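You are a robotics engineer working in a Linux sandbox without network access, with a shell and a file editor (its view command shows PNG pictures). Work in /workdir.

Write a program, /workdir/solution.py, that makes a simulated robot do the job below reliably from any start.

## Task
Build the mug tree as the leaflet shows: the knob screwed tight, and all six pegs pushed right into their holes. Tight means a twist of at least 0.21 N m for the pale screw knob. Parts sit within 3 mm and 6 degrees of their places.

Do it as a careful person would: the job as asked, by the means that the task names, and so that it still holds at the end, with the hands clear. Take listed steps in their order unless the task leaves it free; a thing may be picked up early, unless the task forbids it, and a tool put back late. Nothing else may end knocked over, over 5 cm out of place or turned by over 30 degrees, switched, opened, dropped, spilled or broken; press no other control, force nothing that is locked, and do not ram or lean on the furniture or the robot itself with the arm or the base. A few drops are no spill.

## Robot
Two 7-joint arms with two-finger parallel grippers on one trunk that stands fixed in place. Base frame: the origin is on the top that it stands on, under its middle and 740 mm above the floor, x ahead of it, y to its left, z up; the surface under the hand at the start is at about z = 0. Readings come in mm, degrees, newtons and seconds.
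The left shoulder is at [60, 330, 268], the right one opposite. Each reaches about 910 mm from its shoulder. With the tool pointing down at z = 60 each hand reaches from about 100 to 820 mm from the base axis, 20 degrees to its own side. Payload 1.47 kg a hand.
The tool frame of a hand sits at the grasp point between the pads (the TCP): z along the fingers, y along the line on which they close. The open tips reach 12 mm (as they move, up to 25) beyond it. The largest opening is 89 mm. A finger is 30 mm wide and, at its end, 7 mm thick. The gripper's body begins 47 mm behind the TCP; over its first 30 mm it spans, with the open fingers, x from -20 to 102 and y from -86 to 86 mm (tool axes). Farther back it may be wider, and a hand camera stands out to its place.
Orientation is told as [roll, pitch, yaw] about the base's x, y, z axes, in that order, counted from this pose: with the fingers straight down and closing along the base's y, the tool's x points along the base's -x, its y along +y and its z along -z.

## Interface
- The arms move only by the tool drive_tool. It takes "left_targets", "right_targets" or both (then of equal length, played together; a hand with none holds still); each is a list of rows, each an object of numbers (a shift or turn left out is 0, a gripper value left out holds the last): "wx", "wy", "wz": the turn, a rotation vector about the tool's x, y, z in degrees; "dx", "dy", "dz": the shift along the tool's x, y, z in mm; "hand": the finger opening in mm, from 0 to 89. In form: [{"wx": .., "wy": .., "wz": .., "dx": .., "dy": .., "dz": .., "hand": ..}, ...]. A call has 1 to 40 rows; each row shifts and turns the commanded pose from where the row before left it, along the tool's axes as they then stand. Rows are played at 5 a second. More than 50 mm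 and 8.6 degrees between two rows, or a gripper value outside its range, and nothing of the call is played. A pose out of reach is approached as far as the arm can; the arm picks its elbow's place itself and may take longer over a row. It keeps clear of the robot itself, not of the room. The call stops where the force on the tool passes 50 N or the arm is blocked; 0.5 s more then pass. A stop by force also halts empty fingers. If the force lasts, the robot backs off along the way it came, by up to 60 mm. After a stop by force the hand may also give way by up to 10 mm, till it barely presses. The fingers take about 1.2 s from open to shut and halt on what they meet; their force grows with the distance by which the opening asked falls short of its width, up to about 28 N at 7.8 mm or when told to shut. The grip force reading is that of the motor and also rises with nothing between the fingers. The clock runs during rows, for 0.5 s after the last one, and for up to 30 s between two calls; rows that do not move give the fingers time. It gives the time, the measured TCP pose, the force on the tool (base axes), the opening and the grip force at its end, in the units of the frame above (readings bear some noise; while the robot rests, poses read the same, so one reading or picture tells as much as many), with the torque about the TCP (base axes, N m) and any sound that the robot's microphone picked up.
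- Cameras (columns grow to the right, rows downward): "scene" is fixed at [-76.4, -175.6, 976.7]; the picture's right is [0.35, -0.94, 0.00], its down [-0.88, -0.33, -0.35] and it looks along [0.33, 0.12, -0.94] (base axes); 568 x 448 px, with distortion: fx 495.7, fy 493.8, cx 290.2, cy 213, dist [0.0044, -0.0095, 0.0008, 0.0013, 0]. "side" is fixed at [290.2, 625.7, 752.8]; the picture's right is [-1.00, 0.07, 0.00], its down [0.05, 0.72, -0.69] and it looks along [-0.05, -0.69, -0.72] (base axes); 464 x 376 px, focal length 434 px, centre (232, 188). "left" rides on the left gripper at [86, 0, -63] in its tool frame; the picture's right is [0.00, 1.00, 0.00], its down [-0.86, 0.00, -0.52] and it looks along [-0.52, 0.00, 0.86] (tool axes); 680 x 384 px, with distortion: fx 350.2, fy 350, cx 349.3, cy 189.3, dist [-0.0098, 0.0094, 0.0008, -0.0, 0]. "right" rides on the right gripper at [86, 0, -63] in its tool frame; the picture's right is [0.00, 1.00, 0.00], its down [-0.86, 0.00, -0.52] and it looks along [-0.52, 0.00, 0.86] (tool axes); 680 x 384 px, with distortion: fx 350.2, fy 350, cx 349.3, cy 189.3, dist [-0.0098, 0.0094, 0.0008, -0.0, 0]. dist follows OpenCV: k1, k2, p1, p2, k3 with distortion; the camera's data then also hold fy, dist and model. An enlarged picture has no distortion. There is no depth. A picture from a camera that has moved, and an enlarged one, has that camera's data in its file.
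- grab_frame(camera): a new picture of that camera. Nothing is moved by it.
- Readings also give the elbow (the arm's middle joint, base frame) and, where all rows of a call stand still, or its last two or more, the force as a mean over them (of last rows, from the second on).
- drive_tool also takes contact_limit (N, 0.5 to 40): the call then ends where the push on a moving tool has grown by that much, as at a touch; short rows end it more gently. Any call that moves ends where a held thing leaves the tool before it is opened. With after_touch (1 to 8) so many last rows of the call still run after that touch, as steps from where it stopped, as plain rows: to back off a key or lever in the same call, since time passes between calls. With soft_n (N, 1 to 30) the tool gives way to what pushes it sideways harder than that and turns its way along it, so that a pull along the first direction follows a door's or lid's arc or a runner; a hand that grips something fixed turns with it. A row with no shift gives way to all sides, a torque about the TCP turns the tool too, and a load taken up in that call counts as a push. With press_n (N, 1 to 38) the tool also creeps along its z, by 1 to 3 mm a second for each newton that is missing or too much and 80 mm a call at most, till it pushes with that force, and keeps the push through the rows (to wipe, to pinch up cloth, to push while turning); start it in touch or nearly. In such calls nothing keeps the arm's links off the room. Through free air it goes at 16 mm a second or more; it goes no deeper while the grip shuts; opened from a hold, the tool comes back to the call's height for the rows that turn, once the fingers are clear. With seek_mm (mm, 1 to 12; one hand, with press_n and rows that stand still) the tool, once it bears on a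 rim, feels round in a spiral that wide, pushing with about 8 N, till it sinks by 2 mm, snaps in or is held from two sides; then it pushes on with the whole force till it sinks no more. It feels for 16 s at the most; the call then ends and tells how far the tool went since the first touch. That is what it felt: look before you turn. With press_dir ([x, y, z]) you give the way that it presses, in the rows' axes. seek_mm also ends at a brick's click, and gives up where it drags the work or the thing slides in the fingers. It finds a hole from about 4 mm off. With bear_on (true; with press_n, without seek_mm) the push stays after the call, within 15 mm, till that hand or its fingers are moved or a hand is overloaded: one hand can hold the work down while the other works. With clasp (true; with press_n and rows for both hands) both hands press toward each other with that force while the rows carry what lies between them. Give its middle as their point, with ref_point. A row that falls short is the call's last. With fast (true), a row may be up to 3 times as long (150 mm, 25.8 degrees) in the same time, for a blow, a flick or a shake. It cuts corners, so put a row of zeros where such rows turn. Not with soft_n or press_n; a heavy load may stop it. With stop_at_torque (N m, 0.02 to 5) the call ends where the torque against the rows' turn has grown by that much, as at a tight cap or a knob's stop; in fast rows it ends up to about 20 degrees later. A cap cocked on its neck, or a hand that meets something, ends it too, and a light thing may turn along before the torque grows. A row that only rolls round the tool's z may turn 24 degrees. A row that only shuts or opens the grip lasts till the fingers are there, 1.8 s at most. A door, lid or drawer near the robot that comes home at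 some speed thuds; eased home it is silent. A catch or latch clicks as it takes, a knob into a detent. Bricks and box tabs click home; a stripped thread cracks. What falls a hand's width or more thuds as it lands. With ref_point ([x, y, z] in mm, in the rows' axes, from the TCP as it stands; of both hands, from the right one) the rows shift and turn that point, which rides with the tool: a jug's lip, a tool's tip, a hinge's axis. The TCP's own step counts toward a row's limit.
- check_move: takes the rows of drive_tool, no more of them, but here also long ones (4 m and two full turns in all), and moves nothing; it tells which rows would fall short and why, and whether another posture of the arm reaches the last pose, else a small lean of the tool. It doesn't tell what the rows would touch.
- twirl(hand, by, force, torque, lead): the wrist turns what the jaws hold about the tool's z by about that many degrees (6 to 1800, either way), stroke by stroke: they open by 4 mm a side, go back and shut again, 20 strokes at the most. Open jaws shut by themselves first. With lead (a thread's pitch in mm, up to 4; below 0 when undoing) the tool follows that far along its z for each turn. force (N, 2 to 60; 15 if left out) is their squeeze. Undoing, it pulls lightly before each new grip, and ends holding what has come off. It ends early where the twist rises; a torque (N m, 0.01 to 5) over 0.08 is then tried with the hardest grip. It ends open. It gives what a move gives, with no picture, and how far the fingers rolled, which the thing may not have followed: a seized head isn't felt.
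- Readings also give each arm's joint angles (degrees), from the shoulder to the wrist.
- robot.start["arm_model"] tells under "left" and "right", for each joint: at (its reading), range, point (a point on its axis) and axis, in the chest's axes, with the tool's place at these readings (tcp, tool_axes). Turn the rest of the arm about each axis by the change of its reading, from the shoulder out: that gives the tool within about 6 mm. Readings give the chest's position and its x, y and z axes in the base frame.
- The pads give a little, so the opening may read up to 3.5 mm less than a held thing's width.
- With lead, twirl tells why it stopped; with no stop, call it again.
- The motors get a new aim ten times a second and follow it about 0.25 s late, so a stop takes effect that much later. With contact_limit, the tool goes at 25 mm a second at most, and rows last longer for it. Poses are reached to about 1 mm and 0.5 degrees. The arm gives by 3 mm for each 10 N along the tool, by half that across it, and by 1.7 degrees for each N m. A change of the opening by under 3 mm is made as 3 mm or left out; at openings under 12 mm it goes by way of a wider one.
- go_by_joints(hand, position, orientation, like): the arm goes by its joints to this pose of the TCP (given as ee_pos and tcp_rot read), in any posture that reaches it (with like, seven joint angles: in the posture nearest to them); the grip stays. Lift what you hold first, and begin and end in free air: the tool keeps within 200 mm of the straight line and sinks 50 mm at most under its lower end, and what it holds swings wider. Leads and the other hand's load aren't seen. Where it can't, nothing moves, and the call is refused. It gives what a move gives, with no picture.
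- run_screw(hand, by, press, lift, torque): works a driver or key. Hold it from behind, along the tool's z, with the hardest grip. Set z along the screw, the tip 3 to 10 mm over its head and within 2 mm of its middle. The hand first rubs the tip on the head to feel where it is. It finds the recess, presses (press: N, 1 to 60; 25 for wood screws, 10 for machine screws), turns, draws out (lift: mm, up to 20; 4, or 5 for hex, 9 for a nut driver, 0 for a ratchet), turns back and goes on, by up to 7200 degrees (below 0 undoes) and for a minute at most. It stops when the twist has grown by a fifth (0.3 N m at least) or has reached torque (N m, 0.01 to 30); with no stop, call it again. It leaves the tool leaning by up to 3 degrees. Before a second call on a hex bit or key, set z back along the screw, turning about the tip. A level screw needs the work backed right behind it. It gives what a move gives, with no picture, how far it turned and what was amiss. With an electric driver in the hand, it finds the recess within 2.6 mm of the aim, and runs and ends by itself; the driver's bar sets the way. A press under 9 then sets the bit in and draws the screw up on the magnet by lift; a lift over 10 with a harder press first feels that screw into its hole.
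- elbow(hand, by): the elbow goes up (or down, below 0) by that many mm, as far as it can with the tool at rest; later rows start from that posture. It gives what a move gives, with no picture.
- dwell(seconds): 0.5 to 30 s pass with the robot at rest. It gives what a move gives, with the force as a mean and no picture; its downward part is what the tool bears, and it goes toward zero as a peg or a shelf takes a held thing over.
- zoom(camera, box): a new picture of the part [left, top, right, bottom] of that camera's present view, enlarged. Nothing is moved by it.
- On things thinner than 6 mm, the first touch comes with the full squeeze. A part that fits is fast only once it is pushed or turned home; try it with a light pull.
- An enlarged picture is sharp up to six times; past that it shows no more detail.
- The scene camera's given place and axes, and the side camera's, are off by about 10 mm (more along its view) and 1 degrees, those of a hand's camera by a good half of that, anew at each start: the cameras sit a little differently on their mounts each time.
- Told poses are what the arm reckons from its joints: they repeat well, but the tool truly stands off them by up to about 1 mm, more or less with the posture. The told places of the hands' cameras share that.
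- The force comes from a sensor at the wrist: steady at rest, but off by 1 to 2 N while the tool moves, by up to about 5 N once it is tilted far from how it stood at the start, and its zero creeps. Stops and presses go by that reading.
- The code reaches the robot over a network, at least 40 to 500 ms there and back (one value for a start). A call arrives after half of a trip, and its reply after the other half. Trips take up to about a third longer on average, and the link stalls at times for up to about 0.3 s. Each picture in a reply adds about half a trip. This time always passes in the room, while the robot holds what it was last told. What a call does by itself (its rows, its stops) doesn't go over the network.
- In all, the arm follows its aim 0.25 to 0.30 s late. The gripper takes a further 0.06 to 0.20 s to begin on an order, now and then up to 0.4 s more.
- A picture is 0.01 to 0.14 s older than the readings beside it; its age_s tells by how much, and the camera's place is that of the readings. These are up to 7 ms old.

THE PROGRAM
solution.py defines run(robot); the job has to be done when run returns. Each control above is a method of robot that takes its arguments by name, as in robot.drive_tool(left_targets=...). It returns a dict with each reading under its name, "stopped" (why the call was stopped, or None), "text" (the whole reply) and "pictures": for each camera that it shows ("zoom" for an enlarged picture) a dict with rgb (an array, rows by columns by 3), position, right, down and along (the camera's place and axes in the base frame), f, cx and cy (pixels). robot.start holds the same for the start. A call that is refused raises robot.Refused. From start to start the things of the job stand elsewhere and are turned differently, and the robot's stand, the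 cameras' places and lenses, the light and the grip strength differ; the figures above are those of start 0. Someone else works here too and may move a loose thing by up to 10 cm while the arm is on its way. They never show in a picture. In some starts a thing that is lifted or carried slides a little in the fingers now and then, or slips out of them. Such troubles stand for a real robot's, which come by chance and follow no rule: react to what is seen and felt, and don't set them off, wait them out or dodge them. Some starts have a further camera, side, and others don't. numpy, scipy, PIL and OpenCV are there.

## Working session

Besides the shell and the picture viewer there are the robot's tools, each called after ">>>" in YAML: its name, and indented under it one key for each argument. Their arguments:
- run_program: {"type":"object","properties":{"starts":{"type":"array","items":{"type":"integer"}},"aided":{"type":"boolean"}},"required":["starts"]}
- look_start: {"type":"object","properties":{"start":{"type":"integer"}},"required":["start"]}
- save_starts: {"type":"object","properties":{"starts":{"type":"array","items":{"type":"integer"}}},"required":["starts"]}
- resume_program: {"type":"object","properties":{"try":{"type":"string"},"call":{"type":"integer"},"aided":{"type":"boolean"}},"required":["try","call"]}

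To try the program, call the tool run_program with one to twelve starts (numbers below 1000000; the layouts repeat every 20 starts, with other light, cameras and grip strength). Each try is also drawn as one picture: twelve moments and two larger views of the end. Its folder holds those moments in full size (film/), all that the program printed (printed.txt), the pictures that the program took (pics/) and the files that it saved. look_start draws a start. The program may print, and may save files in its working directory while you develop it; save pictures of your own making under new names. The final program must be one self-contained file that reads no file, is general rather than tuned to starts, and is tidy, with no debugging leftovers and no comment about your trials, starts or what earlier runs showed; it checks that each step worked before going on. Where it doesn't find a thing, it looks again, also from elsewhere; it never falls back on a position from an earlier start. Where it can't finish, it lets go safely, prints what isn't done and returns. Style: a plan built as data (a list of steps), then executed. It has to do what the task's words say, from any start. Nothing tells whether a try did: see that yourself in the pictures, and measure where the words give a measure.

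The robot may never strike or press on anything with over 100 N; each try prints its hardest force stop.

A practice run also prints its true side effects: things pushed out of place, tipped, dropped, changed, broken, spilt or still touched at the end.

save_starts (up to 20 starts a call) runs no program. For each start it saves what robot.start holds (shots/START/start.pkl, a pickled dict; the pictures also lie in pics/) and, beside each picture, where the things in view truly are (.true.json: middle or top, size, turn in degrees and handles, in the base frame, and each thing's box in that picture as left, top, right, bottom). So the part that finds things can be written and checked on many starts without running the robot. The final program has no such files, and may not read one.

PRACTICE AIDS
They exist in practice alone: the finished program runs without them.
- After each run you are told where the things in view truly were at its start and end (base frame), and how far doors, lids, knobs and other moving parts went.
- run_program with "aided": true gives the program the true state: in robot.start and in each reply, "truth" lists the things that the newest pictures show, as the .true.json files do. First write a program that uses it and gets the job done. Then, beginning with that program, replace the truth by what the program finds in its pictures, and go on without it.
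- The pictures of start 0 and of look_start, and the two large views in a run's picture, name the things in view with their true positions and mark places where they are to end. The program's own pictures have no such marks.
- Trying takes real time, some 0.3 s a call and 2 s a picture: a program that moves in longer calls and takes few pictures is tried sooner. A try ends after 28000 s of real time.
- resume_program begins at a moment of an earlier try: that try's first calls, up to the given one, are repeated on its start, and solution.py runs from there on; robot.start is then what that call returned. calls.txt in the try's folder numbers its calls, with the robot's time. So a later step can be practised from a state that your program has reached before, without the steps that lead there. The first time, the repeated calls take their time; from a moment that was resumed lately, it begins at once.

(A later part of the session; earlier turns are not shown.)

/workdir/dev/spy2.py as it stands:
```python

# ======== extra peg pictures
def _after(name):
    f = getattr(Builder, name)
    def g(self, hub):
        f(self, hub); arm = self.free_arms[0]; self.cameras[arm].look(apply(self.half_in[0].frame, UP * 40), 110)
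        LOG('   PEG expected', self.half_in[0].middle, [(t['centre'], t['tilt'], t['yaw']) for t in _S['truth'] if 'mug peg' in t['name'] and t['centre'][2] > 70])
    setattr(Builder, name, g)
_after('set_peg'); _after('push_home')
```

```bash
cd /workdir && cat dev/fake.py dev/x8.py dev/reach.py dev/why.py
```

```text
# crude offline stand-in: python3 dev/fake.py N [N...]   (env DROP=shape:count, MOVE=shape, V=1)
import sys,os; sys.path.insert(0,'/workdir/dev')
os.environ['OMP_NUM_THREADS']=os.environ['OPENBLAS_NUM_THREADS']='1'
from off import *
if os.environ.get('SPY'): os.makedirs('/tmp/spy%s'%sys.argv[1],exist_ok=True); os.chdir('/tmp/spy%s'%sys.argv[1])
L=lib(*['/workdir/dev/spy.py',os.environ.get('X','/workdir/dev/spy2.py')]*bool(os.environ.get('SPY'))); from lib import *
cv2.setNumThreads(1)
np.set_printoptions(suppress=True,linewidth=200,precision=1)
COL={'pale':(205,178,118),'red':(135,70,48),'dark':(62,50,42),'steel':(200,205,210),'brown':(110,82,48)}
TABLE=(142,126,104)
TM=Turned('mallet','brown',[(33,0),(37,12),(35,70),(28,88),(13,100),(13,220),(17,230),(10,240)])
EXTRA={4:(645,-390),13:(180,-449),14:(109,-520)}
class Sim:
    class Refused(Exception): pass
    def __init__(s,n):
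        s.rng=np.random.default_rng(n); n%=20
        s.start=P(f'/workdir/shots/{n}/start.pkl'); T={}
        for f in glob.glob(f'/workdir/shots/{n}/pics/*.true.json'):
            for t in json.load(open(f))['things']: T[tuple(t['centre'])]=t
        s.things=[]; s.leaflet=upright([495,590,0],2); s.block=None
        for t in T.values():
            c=np.array([*t['centre'][:2],0.]); nm=t['name']
            if 'leaflet' in nm: s.leaflet=upright(c,t['yaw']+90)@pose([-96.5,0,0])
            elif 'block' in nm: pass
            elif 'foot' in nm: s.foot=Thing(FOOT,upright(c)); s.rod=Thing(ROD,upright(c))
            elif 'mallet' in nm: s.things.append(Thing(TM,upright(c)))
            else:
                sh={'hub':HUB,'spacer':SPACER,'collar':COLLAR,'knob':KNOB,'peg':PEG}[nm.split()[-1]]
                s.things.append(Thing(sh,shifted(lying(sh,t['yaw']+180),c) if t['tilt'] else upright(c+UP*8*(sh is PEG),t['yaw'])))
        if n in EXTRA: s.things.append(Thing(TM,upright([*EXTRA[n],0])))
        s.sockets=[t.place.copy() for t in s.things if t.shape is PEG]
        s.wall=Bench(Rig(s)).wall; s.tree=[s.foot,s.rod]; s.clock=0; s.calls=0; s.pics=0; s.low=(99,''); s.screwed=0; s.j3=0
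        s.arm={}
        for side in ('left','right'):
            lk=Linkage(s.start,side); j=np.array(s.start[side+'_joint angles']); T=lk.forward(j[None])[0][0]
            s.arm[side]=dict(lk=lk,j=j,T=T,o=88.8,held=None,fixed=None,F=np.zeros(3),tq=0.)
        s.start.update(s.reply()|{'pictures':s.start['pictures']})
        s.drop=os.environ.get('DROP'); s.mv=os.environ.get('MOVE'); s.carry=0
    def reply(s,stopped=None,text=''):
        r=dict(stopped=stopped,text=text,clock=s.clock,pictures={}); s.calls+=1
        for k,a in s.arm.items():
            r|={k+'_ee_pos':a['T'][:3,3].round(1),k+'_tcp_rot':Rotation.from_matrix(a['T'][:3,:3]@FINGERS_DOWN).as_euler('xyz',degrees=True).round(1),k+'_contact_force':a['F'],k+'_ft_torque':[0,0,a['tq']],k+'_opening':a['o'],k+'_joint angles':a['j'],k+'_gripper_force':0}
        return r
    def dwell(s,seconds): s.clock+=seconds; return s.reply()
    def go_by_joints(s,hand,position,orientation,like):
        a=s.arm[hand]; j,sh=a['lk'].follow(np.array(like),a['T'][None,None]); s.clock+=2
        if sh.max()>2: print('   by joints refused',a['j'],like); raise s.Refused()
        dev=norm(a['lk'].forward(np.linspace(a['j'],j[0,0],20))[0][:,:3,3]-a['T'][:3,3]).max()
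        if dev>200: print('   by joints strays',dev,a['j'],j[0,0]); raise s.Refused()
        a['j']=j[0,0]; return s.reply()
    def poses(s,a,rows):
        T=a['T']; out=[]
        for r in rows: T=T@pose([r.get(k,0) for k in('dx','dy','dz')],rotation([r.get(k,0) for k in('wx','wy','wz')])); out.append(T)
        return np.array(out)
    def check_move(s,**k):
        (key,rows),=k.items(); a=s.arm[key.split('_')[0]]; _,short=a['lk'].follow(a['j'],s.poses(a,rows)[None])
        return dict(text='would fall short' if short.max()>8 else 'ok')
    def blocked(s,a,T):
        if a['held']:
            t=a['held'][0]; F=T@a['held'][1]; p=F[:3,3]
            if t.shape is PEG:
                return any(norm(p-m)<30 and (m-p)@ax>23.3 for m,ax in s.holes())
            if norm((p-s.foot.place)[:2])<20 and p[2]>90:
                if norm((p-s.foot.place)[:2])>2.5: return p[2]<281
                return p[2]<(279.5 if t.shape is KNOB else max([98]+[u.place[2]+u.shape.height for u in s.tree[2:]]))
            return p[2]<0
        tip=apply(T,[0,0,fingertip_reach(a['o'])]); c=min((apply(T,[x,0,fingertip_reach(a["o"])]) for x in (-15,15)),key=lambda p:p[2])
        if a['o']>55 and norm((c-s.foot.place)[:2])<70 and c[2]<19: return True
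        for u in s.tree:
            q=apply(inverse(u.frame),tip)
            if u.shape is PEG and a['o']<5 and norm(q[:2])<6 and q[2]<95: return True
    def holes(s): return [(apply(h.frame,hole(g)[0]),h.frame[:3,:3]@hole(g)[1]) for h in s.tree if h.shape is HUB for g in HOLE_BEARINGS]
    def fingers(s,a,o):
        if o>a['o']+1:
            if a['held']:
                t=a['held'][0]; p=t.place; a['held']=None
                if t.shape is PEG:
                    for m,ax in s.holes():
                        if norm(p-m)<30: s.err.append(norm(np.cross(p-m,ax))); t.frame=pose(m-23.3*ax,swing(UP,ax)); s.tree.append(t); s.things.remove(t)
                elif p[2]>90: s.tree.append(t); s.things.remove(t)
                else: t.frame=upright(p*[1,1,0],t.yaw)
            a['fixed']=None; a['o']=min(o,88.8); a['tq']=0
        elif o<a['o']-1 and not a['held'] and not a['fixed']:
            a['o']=o
            for t in s.things+s.tree:
                if t.shape in GRIPS and o<10:
                    g=GRIPS[t.shape]; q=apply(inverse(a['T'])@t.frame,UP*g.height)
                    if abs(q[0])<15 and abs(q[1])<12 and -10<q[2]<fingertip_reach(g.width):
                        a['o']=g.width
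                        if t in s.tree: a['fixed']=t
                        else: a['held']=(t,pose([0,-q[1],0])@inverse(a['T'])@t.frame); s.carry=0
    err=[]
    def drive_tool(s,contact_limit=None,stop_at_torque=None,press_n=None,press_dir=None,bear_on=None,seek_mm=None,**k):
        (key,rows),=k.items(); side=key.split('_')[0]; a=s.arm[side]; stop=None
        assert 1<=len(rows)<=40
        for r in rows:
            sh,tu=norm(np.array([r.get(k,0) for k in('dx','dy','dz')])),np.array([r.get(k,0) for k in('wx','wy','wz')])
            assert sh<=50 and (norm(tu)<=8.6 or (norm(tu[:2])<1e-3 and abs(tu[2])<=24)),r
        for r,T in zip(rows,s.poses(a,rows)):
            if 'hand' in r: s.clock+=abs(max(r['hand'],a['o']*bool(a['held'] or a['fixed']))-a['o'])/75; s.fingers(a,r['hand'])
            d=norm(T[:3,3]-a['T'][:3,3]); s.clock+=max(.2,d/25 if contact_limit else 0)
            if contact_limit:
                for q in line(a['T'],T,int(d*3)+1):
                    if s.blocked(a,q): T=q; stop='the force on the tool changed by as much as was asked'; break
            turn=-bearing((T@inverse(a['T']))[:3,0]); f=a['fixed']
            if f and f.shape is KNOB:
                if s.screwed<2500 or s.pressed(side):
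                    s.screwed+=turn; f.frame=upright(s.foot.place+UP*max(270,279-s.screwed/360*1.25)); a['tq']=np.clip((s.screwed-2500)/60,0,.29)
                    if stop_at_torque and a['tq']>stop_at_torque: stop='the torque grew'
                else:
                    for u in s.tree: u.frame=turned(rotation(-UP*turn),s.foot.place.copy())@u.frame
            elif f: f.frame=turned(rotation(-UP*turn),s.foot.place.copy())@f.frame
            j,short=a['lk'].follow(a['j'],T[None,None]); a['j']=j[0,0]; a['T']=T; s.j3=max(s.j3,abs(a['j'][2]))
            if short.max()>4: print('   SHORT',side,a['j'],short); a['T']=a['lk'].forward(a['j'][None])[0][0]
            if a['held']:
                t=a['held'][0]; t.frame=T@a['held'][1]; s.carry+=d
                if s.drop and t.shape.name==s.drop and s.carry>150:
                    s.drop=None; a['held']=None; a['o']=0; stop='left the tool'; t.frame=shifted(lying(t.shape,s.rng.uniform(0,360)),s.spot(t)); print('   DROPPED to',t.middle)
            s.room(side,a)
            if s.mv:
                for t in s.things:
                    if t.shape.name==s.mv and norm(t.middle-T[:3,3])<170:
                        s.mv=None; d=s.spot(t)-t.middle*[1,1,0]; print('   MOVED by',d)
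                        for u in s.things:
                            if u is t or (t.shape is PEG and u.shape is PEG): u.frame=shifted(u.frame,d)
                        if t.shape is PEG: s.sockets=[p+d for p in s.sockets]
                        break
            if stop: break
        a['F']=np.zeros(3)
        if a['held'] and a['held'][0].shape is KNOB: a['F'][2]=np.clip((279-a['held'][0].place[2])*2.5,-6,6)
        if a['held'] and a['held'][0].shape is PEG and any(norm(a['held'][0].place-m)<30 for m,_ in s.holes()): pass
        s.clock+=.8; return s.reply(stop)
    def spot(s,t):
        while True:
            p=t.middle*[1,1,0]+heading(s.rng.uniform(0,360))*s.rng.uniform(40,100)
            if s.obst([u for u in s.things if u is t or t.shape is u.shape is PEG and t.upright and t.place[2]<9],t.shape is not PEG or t.place[2]>9).gap(np.r_[p+UP*70,0][None]*[1,1,0,0]+[0,0,22,0])[0]>(45 if t.shape is not PEG else 60) and norm(p[:2]-[60,330])>110 and norm(p[:2]-[60,-330])>110: return p
    def pressed(s,side):
        o=s.arm['left' if side=='right' else 'right']; return o['o']>55 and norm(o['T'][:3,3]-s.foot.place)<100
    def obst(s,skip=(),block=True):
        o=Obstacles(TRUNK+[(*p[:2],30,0,28) for p in s.sockets if block],[],s.leaflet,s.wall)
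        for t in s.things+s.tree:
            if t not in skip:
                if t.upright: o.cylinders+=t.cylinders()
                else: o.balls+=list(t.balls())
        return o
    def balls(s,a):
        h=hand_balls(a['o']); return np.r_[np.c_[apply(a['T'],h[:,:3]),h[:,3]],a['lk'].balls(a['j'][None])[0]]
    def room(s,side,a):
        tip=apply(a['T'],[0,0,15]); skip=[t for t in s.things+s.tree if norm(t.middle-tip)<(62 if t.shape is not FOOT else 90)]+[b['held'][0] for b in s.arm.values() if b['held']]
        o=s.obst(skip); o.balls+=list(s.balls(s.arm['left' if side=='right' else 'right'])); g=o.gap(s.balls(a)[:-3])
        if g.min()<s.low[0]: s.low=(round(float(g.min()),1),f'{side} ball{g.argmin()} t={s.clock:.0f}')
    def render(s,side,box):
        a=s.arm[side]; lens=s.start['pictures'][side]; H,W=lens['rgb'].shape[:2]; z=W/(box[2]-box[0]) if box else 1; o=box[:2] if box else (0,0)
        pic=dict(rgb=np.zeros((H,W,3),np.uint8),f=lens['f']*z,cx=(lens['cx']-o[0])*z,cy=(lens['cy']-o[1])*z); v=View(pic,a['T']@pose(CAMERA_PLACE,CAMERA_AXES))
        im=np.empty((H,W,3),np.uint8); im[:]=TABLE; items=[]
        def poly(p,c,hull=True):
            if (v.depth(p)>3).all():
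                q=np.clip(v.project(p),-9000,9000).astype(np.float32); cv2.fillConvexPoly(im2,np.round((cv2.convexHull(q)*2+.5)*8).astype(np.int32),c,shift=3)
        im2=cv2.resize(im,None,fx=2,fy=2)
        for p in s.sockets: poly(np.array(list(itertools.product((-26,26),(-26,26),(0,28))))+p*[1,1,0],(135,115,88))
        poly(apply(s.leaflet,LEAFLET_FACE),(205,212,215))
        for t in s.things+s.tree:
            sh=t.shape; prof=sh.profile
            if sh is ROD: prof=np.array([(4,max([98]+[u.place[2]+u.shape.height for u in s.tree[2:] if u.shape is not PEG])),*prof[1:]])
            if sh is ROD and prof[0,1]>279: continue
            lo=20 if sh is PEG and (t.upright and t.place[2]<9) else 24 if sh is PEG and t in s.tree else -1
            if lo>0: prof=np.r_[[[5,lo]],prof[1:]]
            rings=apply(t.frame,Turned('','',prof).rings(48)); items.append((norm(t.middle-v.eye)-(60 if sh is ROD or (sh is PEG and t.place[2]>100 and (v.eye-s.foot.place)@(t.axis*[1,1,0])>0) else 0)+200*(sh is FOOT),t,rings))
        for _,t,rings in sorted(items,key=lambda i:-i[0]):
            for r0,r1 in zip(rings,rings[1:]): poly(np.r_[r0,r1],COL[t.shape.colour] if t not in s.tree or t.shape is PEG else tuple(int(c*(1-.12*(s.tree.index(t)%2))) for c in COL[t.shape.colour]))
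            for g in HOLE_BEARINGS if t.shape is HUB else ():
                if unit(apply(inverse(t.frame),v.eye)-hole(g)[0])@heading(g)>.1: poly(apply(t.frame,hole_rim(g,heading(np.arange(0,360,15.)))),(90,70,40))
            e=apply(inverse(t.frame),v.eye)
            if t.shape.bore and e[2]>t.shape.height: poly(apply(t.frame,heading(np.arange(0,360,15.))*4.6+UP*t.shape.height),(50,40,30))
        for b in finger_blocks(a['o'])[:4]: poly(apply(a['T'],b),(35,35,36))
        pic['rgb']=np.clip(cv2.resize(im2,(W,H),interpolation=cv2.INTER_AREA)+s.noise,0,255).astype(np.uint8); s.pics+=1
        if os.environ.get('V'): cv2.imwrite(f'/tmp/fk/{s.pics:03d}.png',pic['rgb'][...,::-1])
        return pic
    noise=np.random.default_rng(0).normal(0,1.5,(384,680,3)).astype(np.float32)
    def grab_frame(s,camera): return s.reply()|{'pictures':{camera:s.render(camera,None)}}
    def zoom(s,camera,box): return s.reply()|{'pictures':{'zoom':s.render(camera,box)}}
L.camera_mount=lambda views:(pose(CAMERA_PLACE,CAMERA_AXES),1.0)
if os.environ.get('WHY'):
    from why import why
    _go=L.Hands.go
    def go(h,arm,choices,opening=None):
        try: return _go(h,arm,choices,opening)
        except L.Trouble as t:
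            if 'no way' in str(t):
                print(t,arm.aim[:3,3],arm.joints,'other',h.rig.other(arm).aim[:3,3],h.rig.other(arm).duty,h.rig.other(arm).joints); why(L,L.Planner(arm,h.bench,opening,arm.load),choices); sys.exit()
            raise
    L.Hands.go=go
if __name__=='__main__':
    os.makedirs('/tmp/fk',exist_ok=True); co=L.carry_out
    for n in map(int,sys.argv[1:]):
        s=Sim(n); s.noise=np.resize(Sim.noise,s.start['pictures']['left']['rgb'].shape); s.err=[]; t0=time.time(); marks=[]
        def spy(b,name,*a):
            r=co(b,name,*a); marks.append(round(s.clock)); s.b=b; return r
        L.carry_out=spy; print('== layout',n,{k.name:sum(t.shape is k for t in s.things) for k in KIT if sum(t.shape is k for t in s.things)!=KIT[k]} or '')
        L.run(s); print('  ',marks,'calls',s.calls,'pics',s.pics,'gap',s.low,'j3',round(s.j3),'pegerr',np.array(s.err),'cpu %.0f'%(time.time()-t0),flush=True)

# ======== experiment: peg entry
HOLE_RISE = 38.0; HOLE_HEIGHT = 30.2
def poly(points, step=1.5):
    out = []
    for a, b in zip(np.array(points, float), np.array(points[1:], float)):
        n = int(np.ceil(norm(b - a) / step)); out += [a + (b - a) * k / n for k in range(1, n + 1)]
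    return out
STRAT = {
 'straight': [(-7, 0, 0), (13, 0, 0)],
 'scoop': [(-7, -3, 0), (-3, -2.8, 0), (-1, 0, 0), (.5, 1.5, 0), (6, 1, 0), (13, 0, 0)],
 'wiggle': [(-7, -3, 0), (-2.5, -2.8, 0), (-1, 1.5, 0), (-.5, 1.5, 1.8), (0.5, 1.5, -1.8), (1.5, 1.5, 0), (6, 1, 0), (13, 0, 0)],
 'helix': [(-7, -2, 0), (-1, -2, 0)] + [(-1 + k / 2.5, -1.7 * np.cos(k * np.pi / 4), 1.7 * np.sin(k * np.pi / 4)) for k in range(1, 15)] + [(7, 0, 0), (13, 0, 0)]}
def experiment(robot):
    b = Builder(robot); _S['b'] = b; bench = b.bench; left, right = b.rig.arms
    b.survey((KNOB,))
    yaws = b.bearing_to(right) + np.array([-20, 0, 20, 100, 120, 140, 220, 240, 260])
    def onward(arm, load):
        ok = [y for y in yaws if abs(wrap(y + bearing(apply(inverse(load.frame), [0, 0, -200])) - b.bearing_to(right) - 180)) < 45]
        return b.threadings(load, 98, ok)
    b.fetch(HUB, [left], onward); hub = b.thread(left, 98, onward(left, left.load)); bench.stack.append(hub)
    left.load = None; left.duty = 'holding'; left.bear_down(8)
    angle = min(HOLE_BEARINGS, key=lambda a: abs(wrap(hub.yaw + a - b.bearing_to(right))))
    def ins(load):
        c = b.insertions(load, [hub.frame], [angle], [0]); c.close_to = [hub]; return c
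    arm = b.fetch(PEG, [right], lambda _, load: ins(load))
    arm.load = facing_camera(arm.load); choices = ins(arm.load)
    start = choices.manoeuvres[b.go(arm, choices)][0] @ arm.load.frame
    roll = bearing((inverse(peg_frame(hub.frame, angle, 0)) @ start)[:3, 0]); print('roll', roll)
    def sight(shift, turn):
        b.measure_load(arm, [b.cameras[arm].look(apply(arm.carried.frame, UP * 22), 50)])
        return peg_frame(b.sight_hole(arm, hub, angle, shift, turn, [arm.carried]), angle, 0)
    def at(mouth, d, up, side): return mouth @ pose([-up, side, -d]) @ upright(0, roll) @ inverse(arm.load.frame)
    def tip(mouth): p = apply(inverse(mouth), arm.carried.place); return np.array([-p[2], -p[0], p[1]])
    mouth = sight(8, 20); arm.steer(at(mouth, -16, 0, 0), 10)
    for up, side in [(0, 0), (0, 1.2), (0, -1.2), (1.5, 0), (-1.5, 0), (1.2, 1.2), (-1.2, -1.2), (-1.2, 1.2), (1.2, -1.2)]:
        for name, pts in STRAT.items():
            mouth = sight(2, 3); off = np.array([0, up, side])
            arm.steer(at(mouth, *(pts[0] + off)), 10); t0 = tip(mouth) - pts[0]
            fix = inverse(arm.pose) @ arm.aim * 0 + np.eye(4)
            base = arm.aim @ inverse(at(mouth, *(pts[0] + off)))
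            stop = arm.follow(np.array([base @ at(mouth, *(p + off)) for p in poly(pts)]), contact_limit=9, pushing=True)
            t1 = tip(mouth); F = arm.force @ mouth[:3, :3]
            print(f'{name:9s} off{off[1:]} start{t0[1:]} end{t1} F{F} load{arm.load.place}', 'IN' if t1[0] > 9 else 'caught', flush=True)
            arm.move(shifted(arm.aim, mouth[:3, 2] * (16 + t1[0])), 8)
    # force against depth
    for _ in range(4):
        mouth = sight(2, 3); pts = STRAT['wiggle']; arm.steer(at(mouth, *pts[0]), 10)
        base = arm.aim @ inverse(at(mouth, *pts[0]))
        arm.follow(np.array([base @ at(mouth, *p) for p in poly(pts)]), contact_limit=9, pushing=True)
        if tip(mouth)[0] > 9: break
        arm.move(shifted(arm.aim, mouth[:3, 2] * (16 + tip(mouth)[0])), 8)
    ax = mouth[:3, 2]
    def step(d, tag):
        r = arm.drive(rows_for(arm.aim, np.array([shifted(arm.aim, -ax * d)] * 4))); arm.aim = shifted(arm.aim, -ax * d)
        F = arm.force @ mouth[:3, :3]; print(tag, tip(mouth), F, 'holder', left.pose[:3, 3], 'SOUND' * ('sound' in r['text'] or 'click' in r['text']), flush=True); return F[2]
    def look(tag):
        b.cameras[arm].look(apply(mouth, UP * 15), 70); print(tag, [(t['name'], t['centre'], t['tilt']) for t in _S['truth'] if t['centre'][2] > 90 and 'leaf' not in t['name']])
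    def pull(tag):
        for _ in range(8):
            if step(-1.2, tag) < -7: break
    for _ in range(16):
        if step(1.2, 'push') > 8: break
    look('after 8 N'); pull('pull')
    for _ in range(18):
        if step(1.2, 'push') > 15: break
    look('after 15 N'); pull('pull')
    for _ in range(14):
        if step(1.2, 'push') > 5: break
    grasp, load = arm.pose, arm.load
    for force in (24, 36):
        arm.release(30); arm.move(shifted(arm.aim, ax * 68), 20); arm.set_fingers(0)
        arm.move(shifted(arm.aim, -ax * 30), 2, contact_limit=4); touch = arm.aim; print('touch', apply(inverse(mouth), arm.pose[:3, 3]))
        arm.move(arm.strained(touch, -ax * force), 1.5, pushing=True); arm.rest(); print('pressed', apply(inverse(mouth), arm.pose[:3, 3]), arm.force @ mouth[:3, :3], _S['last']['text'][-200:])
        arm.move(touch, 3, pushing=True); arm.move(shifted(arm.aim, ax * 8)); arm.set_fingers(30); look(f'after {force} N')
        arm.steer(grasp, 15, contact_limit=5); arm.set_fingers(0); arm.load = load
        pull('pull')
        for _ in range(12):
            if step(1.2, 'push') > 4: break
    arm.release(30); arm.move(shifted(arm.aim, ax * 68), 20)
def run(robot):
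    try: experiment(robot)
    finally: _pickle.dump(_S['fits'], open('fits.pkl', 'wb')); print('real %.0f' % (_time.time() - _S['t0']), _S['clock'])
# which grasps of a loose thing are feasible in any posture: reach.py LAYOUT shape [stackcount]
import sys; sys.path.insert(0,'/workdir/dev'); sys.argv,args=sys.argv[:1],sys.argv[1:]
from fake import *
s=Sim(int(args[0])); b=L.Builder(s); B=b.bench; B.foot,B.rod=s.foot,s.rod; B.loose=[t for t in s.things if t.shape in KIT]; B.bystanders=[Thing(MALLET,t.frame) for t in s.things if t.shape is TM]; B.sockets=s.sockets
for sh,z in list(zip((HUB,SPACER,HUB,COLLAR),(98,148,200,250)))[:int(args[2])]:
    t=next(t for t in B.loose if t.shape is sh); B.loose.remove(t); B.stack.append(Thing(sh,shifted(B.foot.frame,UP*z)))
for a in b.rig.arms: b.park(a)
th=[t for t in B.loose if t.shape.name==args[1]][0]; print(th.place); rng=np.random.default_rng(0); g=GRIPS[th.shape]
for arm in b.rig.arms:
    Pn=Planner(arm,B,g.opening); near=B.obstacles(arm,[th]); lk=arm.linkage
    for lean in (0,20,35,-20,-35,-50):
        gs=g.poses(th,[lean]); nat={r.choice for r in Pn.routes(Choices([picking(x) for x in gs],[th]))}
        out=[]
        for k,G in enumerate(gs):
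            j0=rng.uniform(lk.low+20,lk.high-20,(40,7)); T0=lk.forward(j0)[0]
            paths=np.array([np.concatenate([line(T,G,8),[G]*3]) for T in T0]); po,sh=lk.follow(j0,paths); ok=(sh[:,-1]<1)&(Pn.slack(po[:,-1])>6)
            if not ok.any(): continue
            gp=Pn.gaps(Pn.bare,paths[ok][:,-1:],po[ok][:,-1:],near)[:,0]
            if gp.max()>4: out.append(f"{k*15}:{gp.max():.0f}"+'*'*(k in nat)); best=po[ok][gp.argmax(),-1]
        print(arm.side,lean,' '.join(out),best.round() if out else '')
# why(planner, choices): explains failing routes
import numpy as np
def why(L,P,choices,alone=False,away=()):
    from lib import line,shifted,UP,arc,lengths,CRUISE_HEIGHTS,NEEDED_GAP
    mover=None if alone else P.arm
    obstacles,near=(P.bench.obstacles(mover,[*away,*m]) for m in ((),choices.close_to))
    for c,poses in enumerate(choices.manoeuvres):
        work=np.concatenate([poses[0][None]]+[line(a,b,6) for a,b in zip(poses,poses[1:])]); out=[]
        for h in CRUISE_HEIGHTS:
            over=[shifted(T,UP*max(0,h-T[2,3])) for T in (P.start,poses[0])]
            for lw in (0,1):
                sw=arc(over[0],over[1],P.linkage.shoulder,lw,22)
                if lengths(over[0],sw)[1].sum()>325: continue
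                way=np.concatenate([line(P.start,over[0],6),sw,line(over[1],poses[0],7)]); n=len(way)
                po,sh=P.linkage.follow(P.joints,np.concatenate([way,work])[None]); sl=P.slack(po)
                if sh.max()>2.5 or sl.min()<2:
                    k=int(np.argmax((sh[0]>2.5)|(sl[0]<2))); j=np.minimum(po[0,k]-P.linkage.low,P.linkage.high-po[0,k]).argmin(); out.append(f'J{j+1}@{k}'); continue
                jerk=np.abs(np.diff(po,axis=1)).max()
                g=P.gaps(P.loaded,way[None],po[:,:n],obstacles)[0]; w=P.gaps(P.bare,work[None],po[:,n:],near)[0]
                out.append(f'[j{jerk:.0f} way{g.min():.0f}@{g.argmin()} end{g[-1]:.0f} work{w.min():.0f}]')
        print(c,poses[0][:3,3].round(),' '.join(out))
```

View /workdir/start0/pics/000_scene.png

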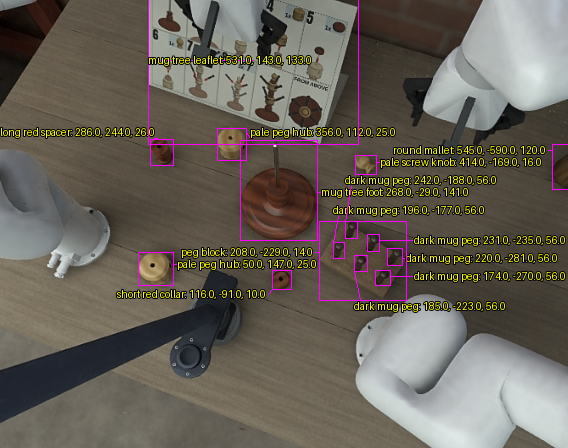

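```bash
cd /workdir && ls runs | tail -12; for r in runs/018_*; do echo $r; head -30 $r/printed.txt | cut -c1-200; done; cat /tmp/t20.py; cat dev/vf.py dev/off.py
```

```text
016_start1
016_start12
016_start2
016_start3
017_start1
017_start12
017_start2
017_start3
018_start10
018_start15
018_start5
018_start8
runs/018_start10
real 93 35.3
Traceback (most recent call last):
  File "solution.py", line 2189, in run
    try: experiment(robot)
         ~~~~~~~~~~^^^^^^^
  File "solution.py", line 2128, in experiment
    b.fetch(HUB, [left], onward); hub = b.thread(left, 98, onward(left, left.load)); bench.stack.append(hub)
    ~~~~~~~^^^^^^^^^^^^^^^^^^^^^
  File "solution.py", line 1570, in fetch
    if not (self.take_any(standing_up, arms, [GRIPS[shape].lean], onward)
            ~~~~~~~~~~~~~^^^^^^^^^^^^^^^^^^^^^^^^^^^^^^^^^^^^^^^^^^^^^^^^
  File "solution.py", line 1533, in take_any
    self.take(arm, thing, grasp)
    ~~~~~~~~~^^^^^^^^^^^^^^^^^^^
  File "solution.py", line 1541, in take
    grasp = self.bench.confirm(camera.look(), thing, 9) @ grasp
            ~~~~~~~~~~~~~~~~~~^^^^^^^^^^^^^^^^^^^^^^^^^
  File "solution.py", line 1355, in confirm
    raise Lost(f"the {thing.shape.name} is not where it was")
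<run_path>.Lost: the hub is not where it was
runs/018_start15
real 311 81.7
Traceback (most recent call last):
  File "solution.py", line 2189, in run
    try: experiment(robot)
         ~~~~~~~~~~^^^^^^^
  File "solution.py", line 2135, in experiment
    start = choices.manoeuvres[b.go(arm, choices)][0] @ arm.load.frame
                               ~~~~^^^^^^^^^^^^^^
  File "solution.py", line 1469, in go
    raise NoWay(f"the {arm.side} arm finds no way")
<run_path>.NoWay: the right arm finds no way
runs/018_start5
roll -20.0
straight  off[ 0  0] start[ 0.6  0.1] end[ 12.5   0.1   0.4] F[ 0.9 -0.8 -0.2] load[-2.1 -0.  66. ] IN
scoop     off[ 0  0] start[ 0.4  1.1] end[ 13.2   0.    0.5] F[ 0.4 -1.   0.2] load[-0.6 -0.1 65.3] IN
wiggle    off[ 0  0] start[ 0.6 -0.1] end[12.5  0.4 -0. ] F[ 0.5  1.   0.3] load[-0.5  0.  65.3] IN
helix     off[ 0  0] start[-0.1 -0.5] end[ 3.7  0.9 -0. ] F[ 0.4 -0.9 -0.3] load[-0.4 -0.  65.3] caught
straight  off[ 0.   1.2] start[-0.1  0.9] end[ 3.5  0.5  0.7] F[ 0.5 -1.2 -0. ] load[-1.  -0.1 65.3] caught
scoop     off[ 0.   1.2] start[ 0.9  1.2] end[ 12.5   1.3   0.8] F[-1.1 -2.8  1.3] load[-0.9  0.2 65.1] IN
wiggle    off[ 0.   1.2] start[ 0.   0.8] end[11.5 -0.2 -0.1] F[ 0.4 -2.4  3.6] load[  3.1   0.4  65.4] IN
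helix     off[ 0.   1.2] start[ 1.   0.3] end[ 4.1  1.2  0.4] F[ 0.6 -1.1 -0. ] load[  2.9   0.2  65.5] caught
straight  off[ 0.  -1.2] start[ 0.3 -1.5] end[ 3.9  0.3  0. ] F[ 0.3 -1.1 -0.2] load[  3.    0.2  65.5] caught
scoop     off[ 0.  -1.2] start[-0.4 -0.8] end[ 3.2  0.3 -0.3] F[ 0.5 -0.7  0.2] load[  0.6   0.   65.5] caught
wiggle    off[ 0.  -1.2] start[-0.  -1.4] end[ 4.3  0.3 -1.2] F[ 1.3 -0.3  0.7] load[ 1.7 -0.  66.3] caught
helix     off[ 0.  -1.2] start[ 0.1 -1.2] end[ 6.6 -0.1 -1.3] F[ 1.  -1.2  1. ] load[ 3.8 -0.2 68.1] caught
straight  off[ 1.5  0. ] start[ 1.1  0.6] end[ 7.   1.8  1.1] F[ 0.4 -0.6  0.7] load[ 6.9 -0.3 66.7] caught
scoop     off[ 1.5  0. ] start[ 1.7 -0.6] end[ 7.4  2.6  0.1] F[ 1.2  0.   1.2] load[ 7.  -0.1 66.7] caught
wiggle    off[ 1.5  0. ] start[ 1.9 -0.3] end[ 7.3  3.1  1. ] F[ 0.9  0.1  0.3] load[ 6.6 -0.6 66.7] caught
helix     off[ 1.5  0. ] start[ 1.5  0.2] end[ 7.   1.2  0.9] F[ 0.6 -0.4 -0.2] load[ 6.5 -0.6 66.7] caught
straight  off[-1.5  0. ] start[-1.2  0.1] end[ 6.6 -0.8  0.8] F[ 0.4 -0.4  0.5] load[ 6.6 -0.5 66.7] caught
scoop     off[-1.5  0. ] start[-1.6 -0.3] end[ 6.7 -0.7  1. ] F[ 0.7 -0.7  0.2] load[ 6.8 -0.4 66.7] caught
wiggle    off[-1.5  0. ] start[-2.3  0.3] end[ 6.6 -0.8  0.9] F[ 0.4 -0.8  0.5] load[ 7.  -0.1 66.7] caught
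helix     off[-1.5  0. ] start[-1.7 -0. ] end[ 6.7 -1.8 -0.6] F[ 0.8 -1.1  0.1] load[ 7.  -0.1 66.7] caught
straight  off[ 1.2  1.2] start[ 2.1  1.2] end[ 7.4  1.8  1.3] F[ 0.2 -1.2  0.6] load[ 7.2 -0.  66.7] caught
scoop     off[ 1.2  1.2] start[ 1.2  1.4] end[ 7.7  1.8  1.6] F[-0.1 -0.7  0.6] load[  7.2   0.   66.7] caught
wiggle    off[ 1.2  1.2] start[ 1.6  1.7] end[ 8.3  2.4  1.8] F[ 0.3 -0.7  0.4] load[  7.3   0.1  66.7] caught
helix     off[ 1.2  1.2] start[ 1.2  1. ] end[ 8.3  1.2  1.7] F[ 0.4 -1.1  0. ] load[  7.4   0.2  66.7] caught
straight  off[-1.2 -1.2] start[-1.3 -0.9] end[12.3 -1.5 -1.1] F[ 1.3 -1.4  2.3] load[  7.3   0.1  66.7] IN
scoop     off[-1.2 -1.2] start[-0.3 -1.3] end[13.  -1.6 -0.8] F[ 1.  -1.2  0.8] load[  7.4   0.2  66.7] IN
wiggle    off[-1.2 -1.2] start[-1.2 -1.4] end[12.6 -0.9 -1.6] F[ 1.1 -1.2  0.7] load[  7.5   0.3  66.7] IN
helix     off[-1.2 -1.2] start[-1.3 -1.3] end[12.8 -1.  -0.8] F[ 0.5 -1.5 -0.1] load[  8.3   0.4  67.2] IN
straight  off[-1.2  1.2] start[-0.9  1.3] end[11.9 -0.3  1.3] F[ 0.6 -1.3 -0.3] load[  8.2   0.3  67.2] IN
runs/018_start8
roll 5.1746378985761845e-15
straight  off[ 0  0] start[ 0.7 -0. ] end[12.5  0.7 -0.2] F[-2.7 -1.9  0.6] load[-1.8  0.  66. ] IN
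scoop     off[ 0  0] start[-0.6 -0.2] end[ 12.7   0.1   0.1] F[-2.4 -1.8  0.7] load[-2.  -0.1 65.6] IN
wiggle    off[ 0  0] start[-0.5 -0.4] end[12.  -0.1 -0. ] F[-3.2 -2.4  2.5] load[-2.3 -0.1 65.5] IN
helix     off[ 0  0] start[ 0.2 -0.1] end[12.7  0.5 -0.2] F[-2.6 -2.5  0.9] load[-2.5  0.  65.6] IN
straight  off[ 0.   1.2] start[-0.6  2. ] end[ 12.1   0.5   0.5] F[-2.5 -4.7  2.4] load[-2.5  0.1 65.7] IN
scoop     off[ 0.   1.2] start[ 0.1  1.2] end[ 12.6   1.    0.6] F[-2.  -4.6  1.8] load[-2.3  0.4 66.1] IN
wiggle    off[ 0.   1.2] start[-0.3  1.2] end[ 11.4   0.8   0.5] F[-3.8 -4.2  1.6] load[-1.7  0.4 66. ] IN
helix     off[ 0.   1.2] start[-0.2  0.8] end[ 3.   0.6  0.3] F[-2.5 -2.6  1.5] load[-2.   0.4 65.8] caught
straight  off[ 0.  -1.2] start[-0.  -1.6] end[ 3.1 -0.  -1.5] F[-2.1 -2.1  0.7] load[-1.6  0.1 65.9] caught
scoop     off[ 0.  -1.2] start[ 0.8 -1.1] end[ 3.1  1.2 -0.4] F[-2.1 -2.1  0.7] load[-1.6 -0.1 65.6] caught
wiggle    off[ 0.  -1.2] start[ 0.4 -1.3] end[ 3.5  1.5 -0.6] F[-1.8 -2.   1.2] load[-1.6 -0.2 65.6] caught
helix     off[ 0.  -1.2] start[ 0.1 -0.2] end[ 3.6  0.9  0.5] F[-1.7 -1.6  1. ] load[-1.6 -0.3 65.5] caught
straight  off[ 1.5  0. ] start[ 2.   0.9] end[ 3.6  2.4  0.1] F[-2.  -2.   0.8] load[-1.4 -0.3 65.6] caught
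scoop     off[ 1.5  0. ] start[ 2.7 -0.1] end[ 3.9  3.3  0.2] F[-1.8 -1.3  1.9] load[-1.4 -0.3 65.6] caught
wiggle    off[ 1.5  0. ] start[ 2.2 -0.3] end[ 3.4  2.5  0.2] F[-2.1 -1.9  1.5] load[-1.4 -0.4 65.6] caught
helix     off[ 1.5  0. ] start[ 1.5  0.4] end[ 3.4  3.2  0.4] F[-2.5 -2.6  2.5] load[-1.4 -0.3 65.6] caught
straight  off[-1.5  0. ] start[-1. -1.] end[11.8 -2.4 -0.9] F[-1.8 -2.1  3.9] load[-1.2 -0.3 65.8] IN
scoop     off[-1.5  0. ] start[-1.   0.3] end[13.  -2.  -0.2] F[-1.1 -1.7  2.4] load[-0.8 -0.4 66. ] IN
wiggle    off[-1.5  0. ] start[-0.9 -0.1] end[13.1 -1.   0.2] F[-1.6 -2.   1.2] load[-0.8 -0.4 66. ] IN
helix     off[-1.5  0. ] start[-1.5 -0.7] end[12.8 -2.1 -0.8] F[-1.4 -2.9  2.9] load[ 1.5 -0.5 65.8] IN
straight  off[ 1.2  1.2] start[ 2.1  1.1] end[ 12.2   1.1   1.2] F[-1.9 -1.7  1.5] load[ 1.6 -0.4 65.9] IN
scoop     off[ 1.2  1.2] start[ 1.1  0.6] end[ 12.6   1.2   0.6] F[-0.9 -2.5  1.9] load[ 1.6 -0.5 65.9] IN
wiggle    off[ 1.2  1.2] start[ 0.8  1.1] end[ 12.2   0.4   0.8] F[-2.  -2.2  1.2] load[ 1.8 -0.5 65.9] IN
helix     off[ 1.2  1.2] start[ 0.9  1.6] end[ 12.8   1.4   1.4] F[-1.4 -2.7  3.1] load[ 1.7 -0.5 65.9] IN
straight  off[-1.2 -1.2] start[-1.4 -1.2] end[12.8 -0.9 -2. ] F[-1.8 -2.4  0.4] load[ 1.8 -0.5 65.8] IN
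scoop     off[-1.2 -1.2] start[-1.1 -1.7] end[14.  -0.9 -1. ] F[-1.8 -1.7  0.8] load[ 1.8 -0.5 65.8] IN
wiggle    off[-1.2 -1.2] start[-1.  -1.2] end[12.8 -1.1 -0.8] F[-1.9 -2.   0.6] load[ 1.8 -0.5 65.8] IN
helix     off[-1.2 -1.2] start[-0.5 -1.8] end[12.8 -0.2 -1.5] F[-1.6 -1.9  0.6] load[ 1.8 -0.5 65.8] IN
straight  off[-1.2  1.2] start[-0.7  0. ] end[12.8 -0.9  0.2] F[-2.2 -1.9  0.7] load[ 2.  -0.5 65.8] IN
import sys; sys.path.insert(0,'/workdir/dev')
from vf import *
np.set_printoptions(precision=1,sign=' ')
run=sys.argv[1]; fits=P(f'{rd(run)}/fits.pkl'); seen={}
for k,f in enumerate(fits):
    if f['things'][0][0]=='peg' and f['reach']==12: seen[f['views'][0][0]]=k
for n,k in list(seen.items())[:int(sys.argv[2])]:
    d=P(f'{rd(run)}/v{n:03d}.pkl'); tool=d['tool']; t=min([t for t in d['truth'] if 'mug peg' in t['name']],key=lambda t:norm(np.array(t['centre'])-tool[:3,3]))
    c=apply(inverse(tool),t['centre']); f=fits[k]; est=Thing(PEG,f['motion']@f['things'][0][1]); pri=Thing(PEG,f['things'][0][1])
    tilt_tool=angle_between(-tool[:3,2],UP)
    print(n,k,'true centre',c,'pivot %.0f'%(t['tilt']-tilt_tool),'| prior',pri.middle,'%.1f'%np.degrees(np.arcsin(-pri.axis[0])),'| slid',est.middle,'%.1f'%np.degrees(np.arcsin(-est.axis[0])))
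# view/redo logged fits: python3 dev/vf.py RUN fit#...   (red = prior, green = result)
import sys,os; sys.path.insert(0,'/workdir/dev')
from off import *
if 'lib' not in sys.modules: lib()
L=sys.modules['lib']; from lib import *
np.set_printoptions(suppress=True,linewidth=200,precision=2)
SH={s.name:s for s in (HUB,SPACER,COLLAR,KNOB,PEG,FOOT,ROD)}; SH['disc']=DISC; SH['block']=Turned("block","pale",[(12,0),(12,20)])
def rd(run): return run if '/' in run else glob.glob(f'/workdir/runs/{run}')[0]
def V(run,n,frame=None,tool=None,table=None,in_way=None):
    d=P(f'{rd(run)}/v{n:03d}.pkl'); p=d['pic']; p['rgb']=cv2.imdecode(p['rgb'],1)
    v=View(p,d['frame'] if frame is None else frame,d['table'] if table is None else table,d['tool'] if tool is None else tool,d['opening'],d['in_way'] if in_way is None else in_way); v.truth=d['truth']; v.side=d['side']; v.n=n; return v
_f={}
def F(run,k):
    if run not in _f: _f[run]=P(f'{rd(run)}/fits.pkl')
    f=dict(_f[run][k]); f['views']=[V(run,*a) for a in f['views']]
    for key in('things','hiding'): f[key]=[Thing(SH[n],T) for n,T in f[key] if n in SH]
    return f
def img(v,scale=1):
    im=(255*np.clip((v.light-6)/255,0,1)**.7).astype(np.uint8)[...,::-1].copy()
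    return cv2.resize(im,None,fx=scale,fy=scale,interpolation=cv2.INTER_CUBIC)
def dots(im,v,pts,c,scale=1):
    for q in (v.project(pts)+.5)*scale-.5: cv2.circle(im,tuple(np.round(np.clip(q,-999,9999)*8).astype(int)),9,c,-1,cv2.LINE_AA,3)
def show(ims,cols=2):
    h=max(i.shape[0] for i in ims); w=max(i.shape[1] for i in ims); out=np.zeros((h*(-(-len(ims)//cols)),w*min(cols,len(ims)),3),np.uint8)
    for k,i in enumerate(ims): out[k//cols*h:k//cols*h+i.shape[0],k%cols*w:k%cols*w+i.shape[1]]=i
    cv2.imwrite('/workdir/dev/m.png',out)
def drawfit(f,scale=1,motion=None):
    out=[]
    for v in f['views']:
        im=img(v,scale)
        for M,c in((np.eye(4),(0,0,255)),(f['motion'] if motion is None else motion,(0,255,0))): dots(im,v,visible_edges(v,[t.moved(M) for t in f['things']],f['hiding'],**f['marks']).points,c,scale)
        out.append(im)
    return out
if __name__=='__main__':
    sc=float(os.environ.get('S',1)); show([i for k in sys.argv[2:] for i in (drawfit(F(sys.argv[1],int(k)),sc)[-int(os.environ.get('N',9)):] if k[0]!='v' else [img(V(sys.argv[1],int(k[1:])),sc)])],int(os.environ.get('C',2)))
import sys,pickle,glob,json,time
sys.path.insert(0,'/workdir/dev')
def lib(*extra):
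    g={'__name__':'lib'}; import types; m=types.ModuleType('lib'); sys.modules['lib']=m
    src=''.join(open(f).read() for f in sorted(glob.glob('/workdir/src/*.py'))+list(extra))
    open('/tmp/lib_src.py','w').write(src)
    exec(compile(src,'/tmp/lib_src.py','exec'),m.__dict__); return m
class Fake:
    class Refused(Exception): pass
    def __init__(s,n): s.start=pickle.load(open(f'/workdir/shots/{n}/start.pkl','rb'))
def P(f): return pickle.load(open(f,'rb'))
```

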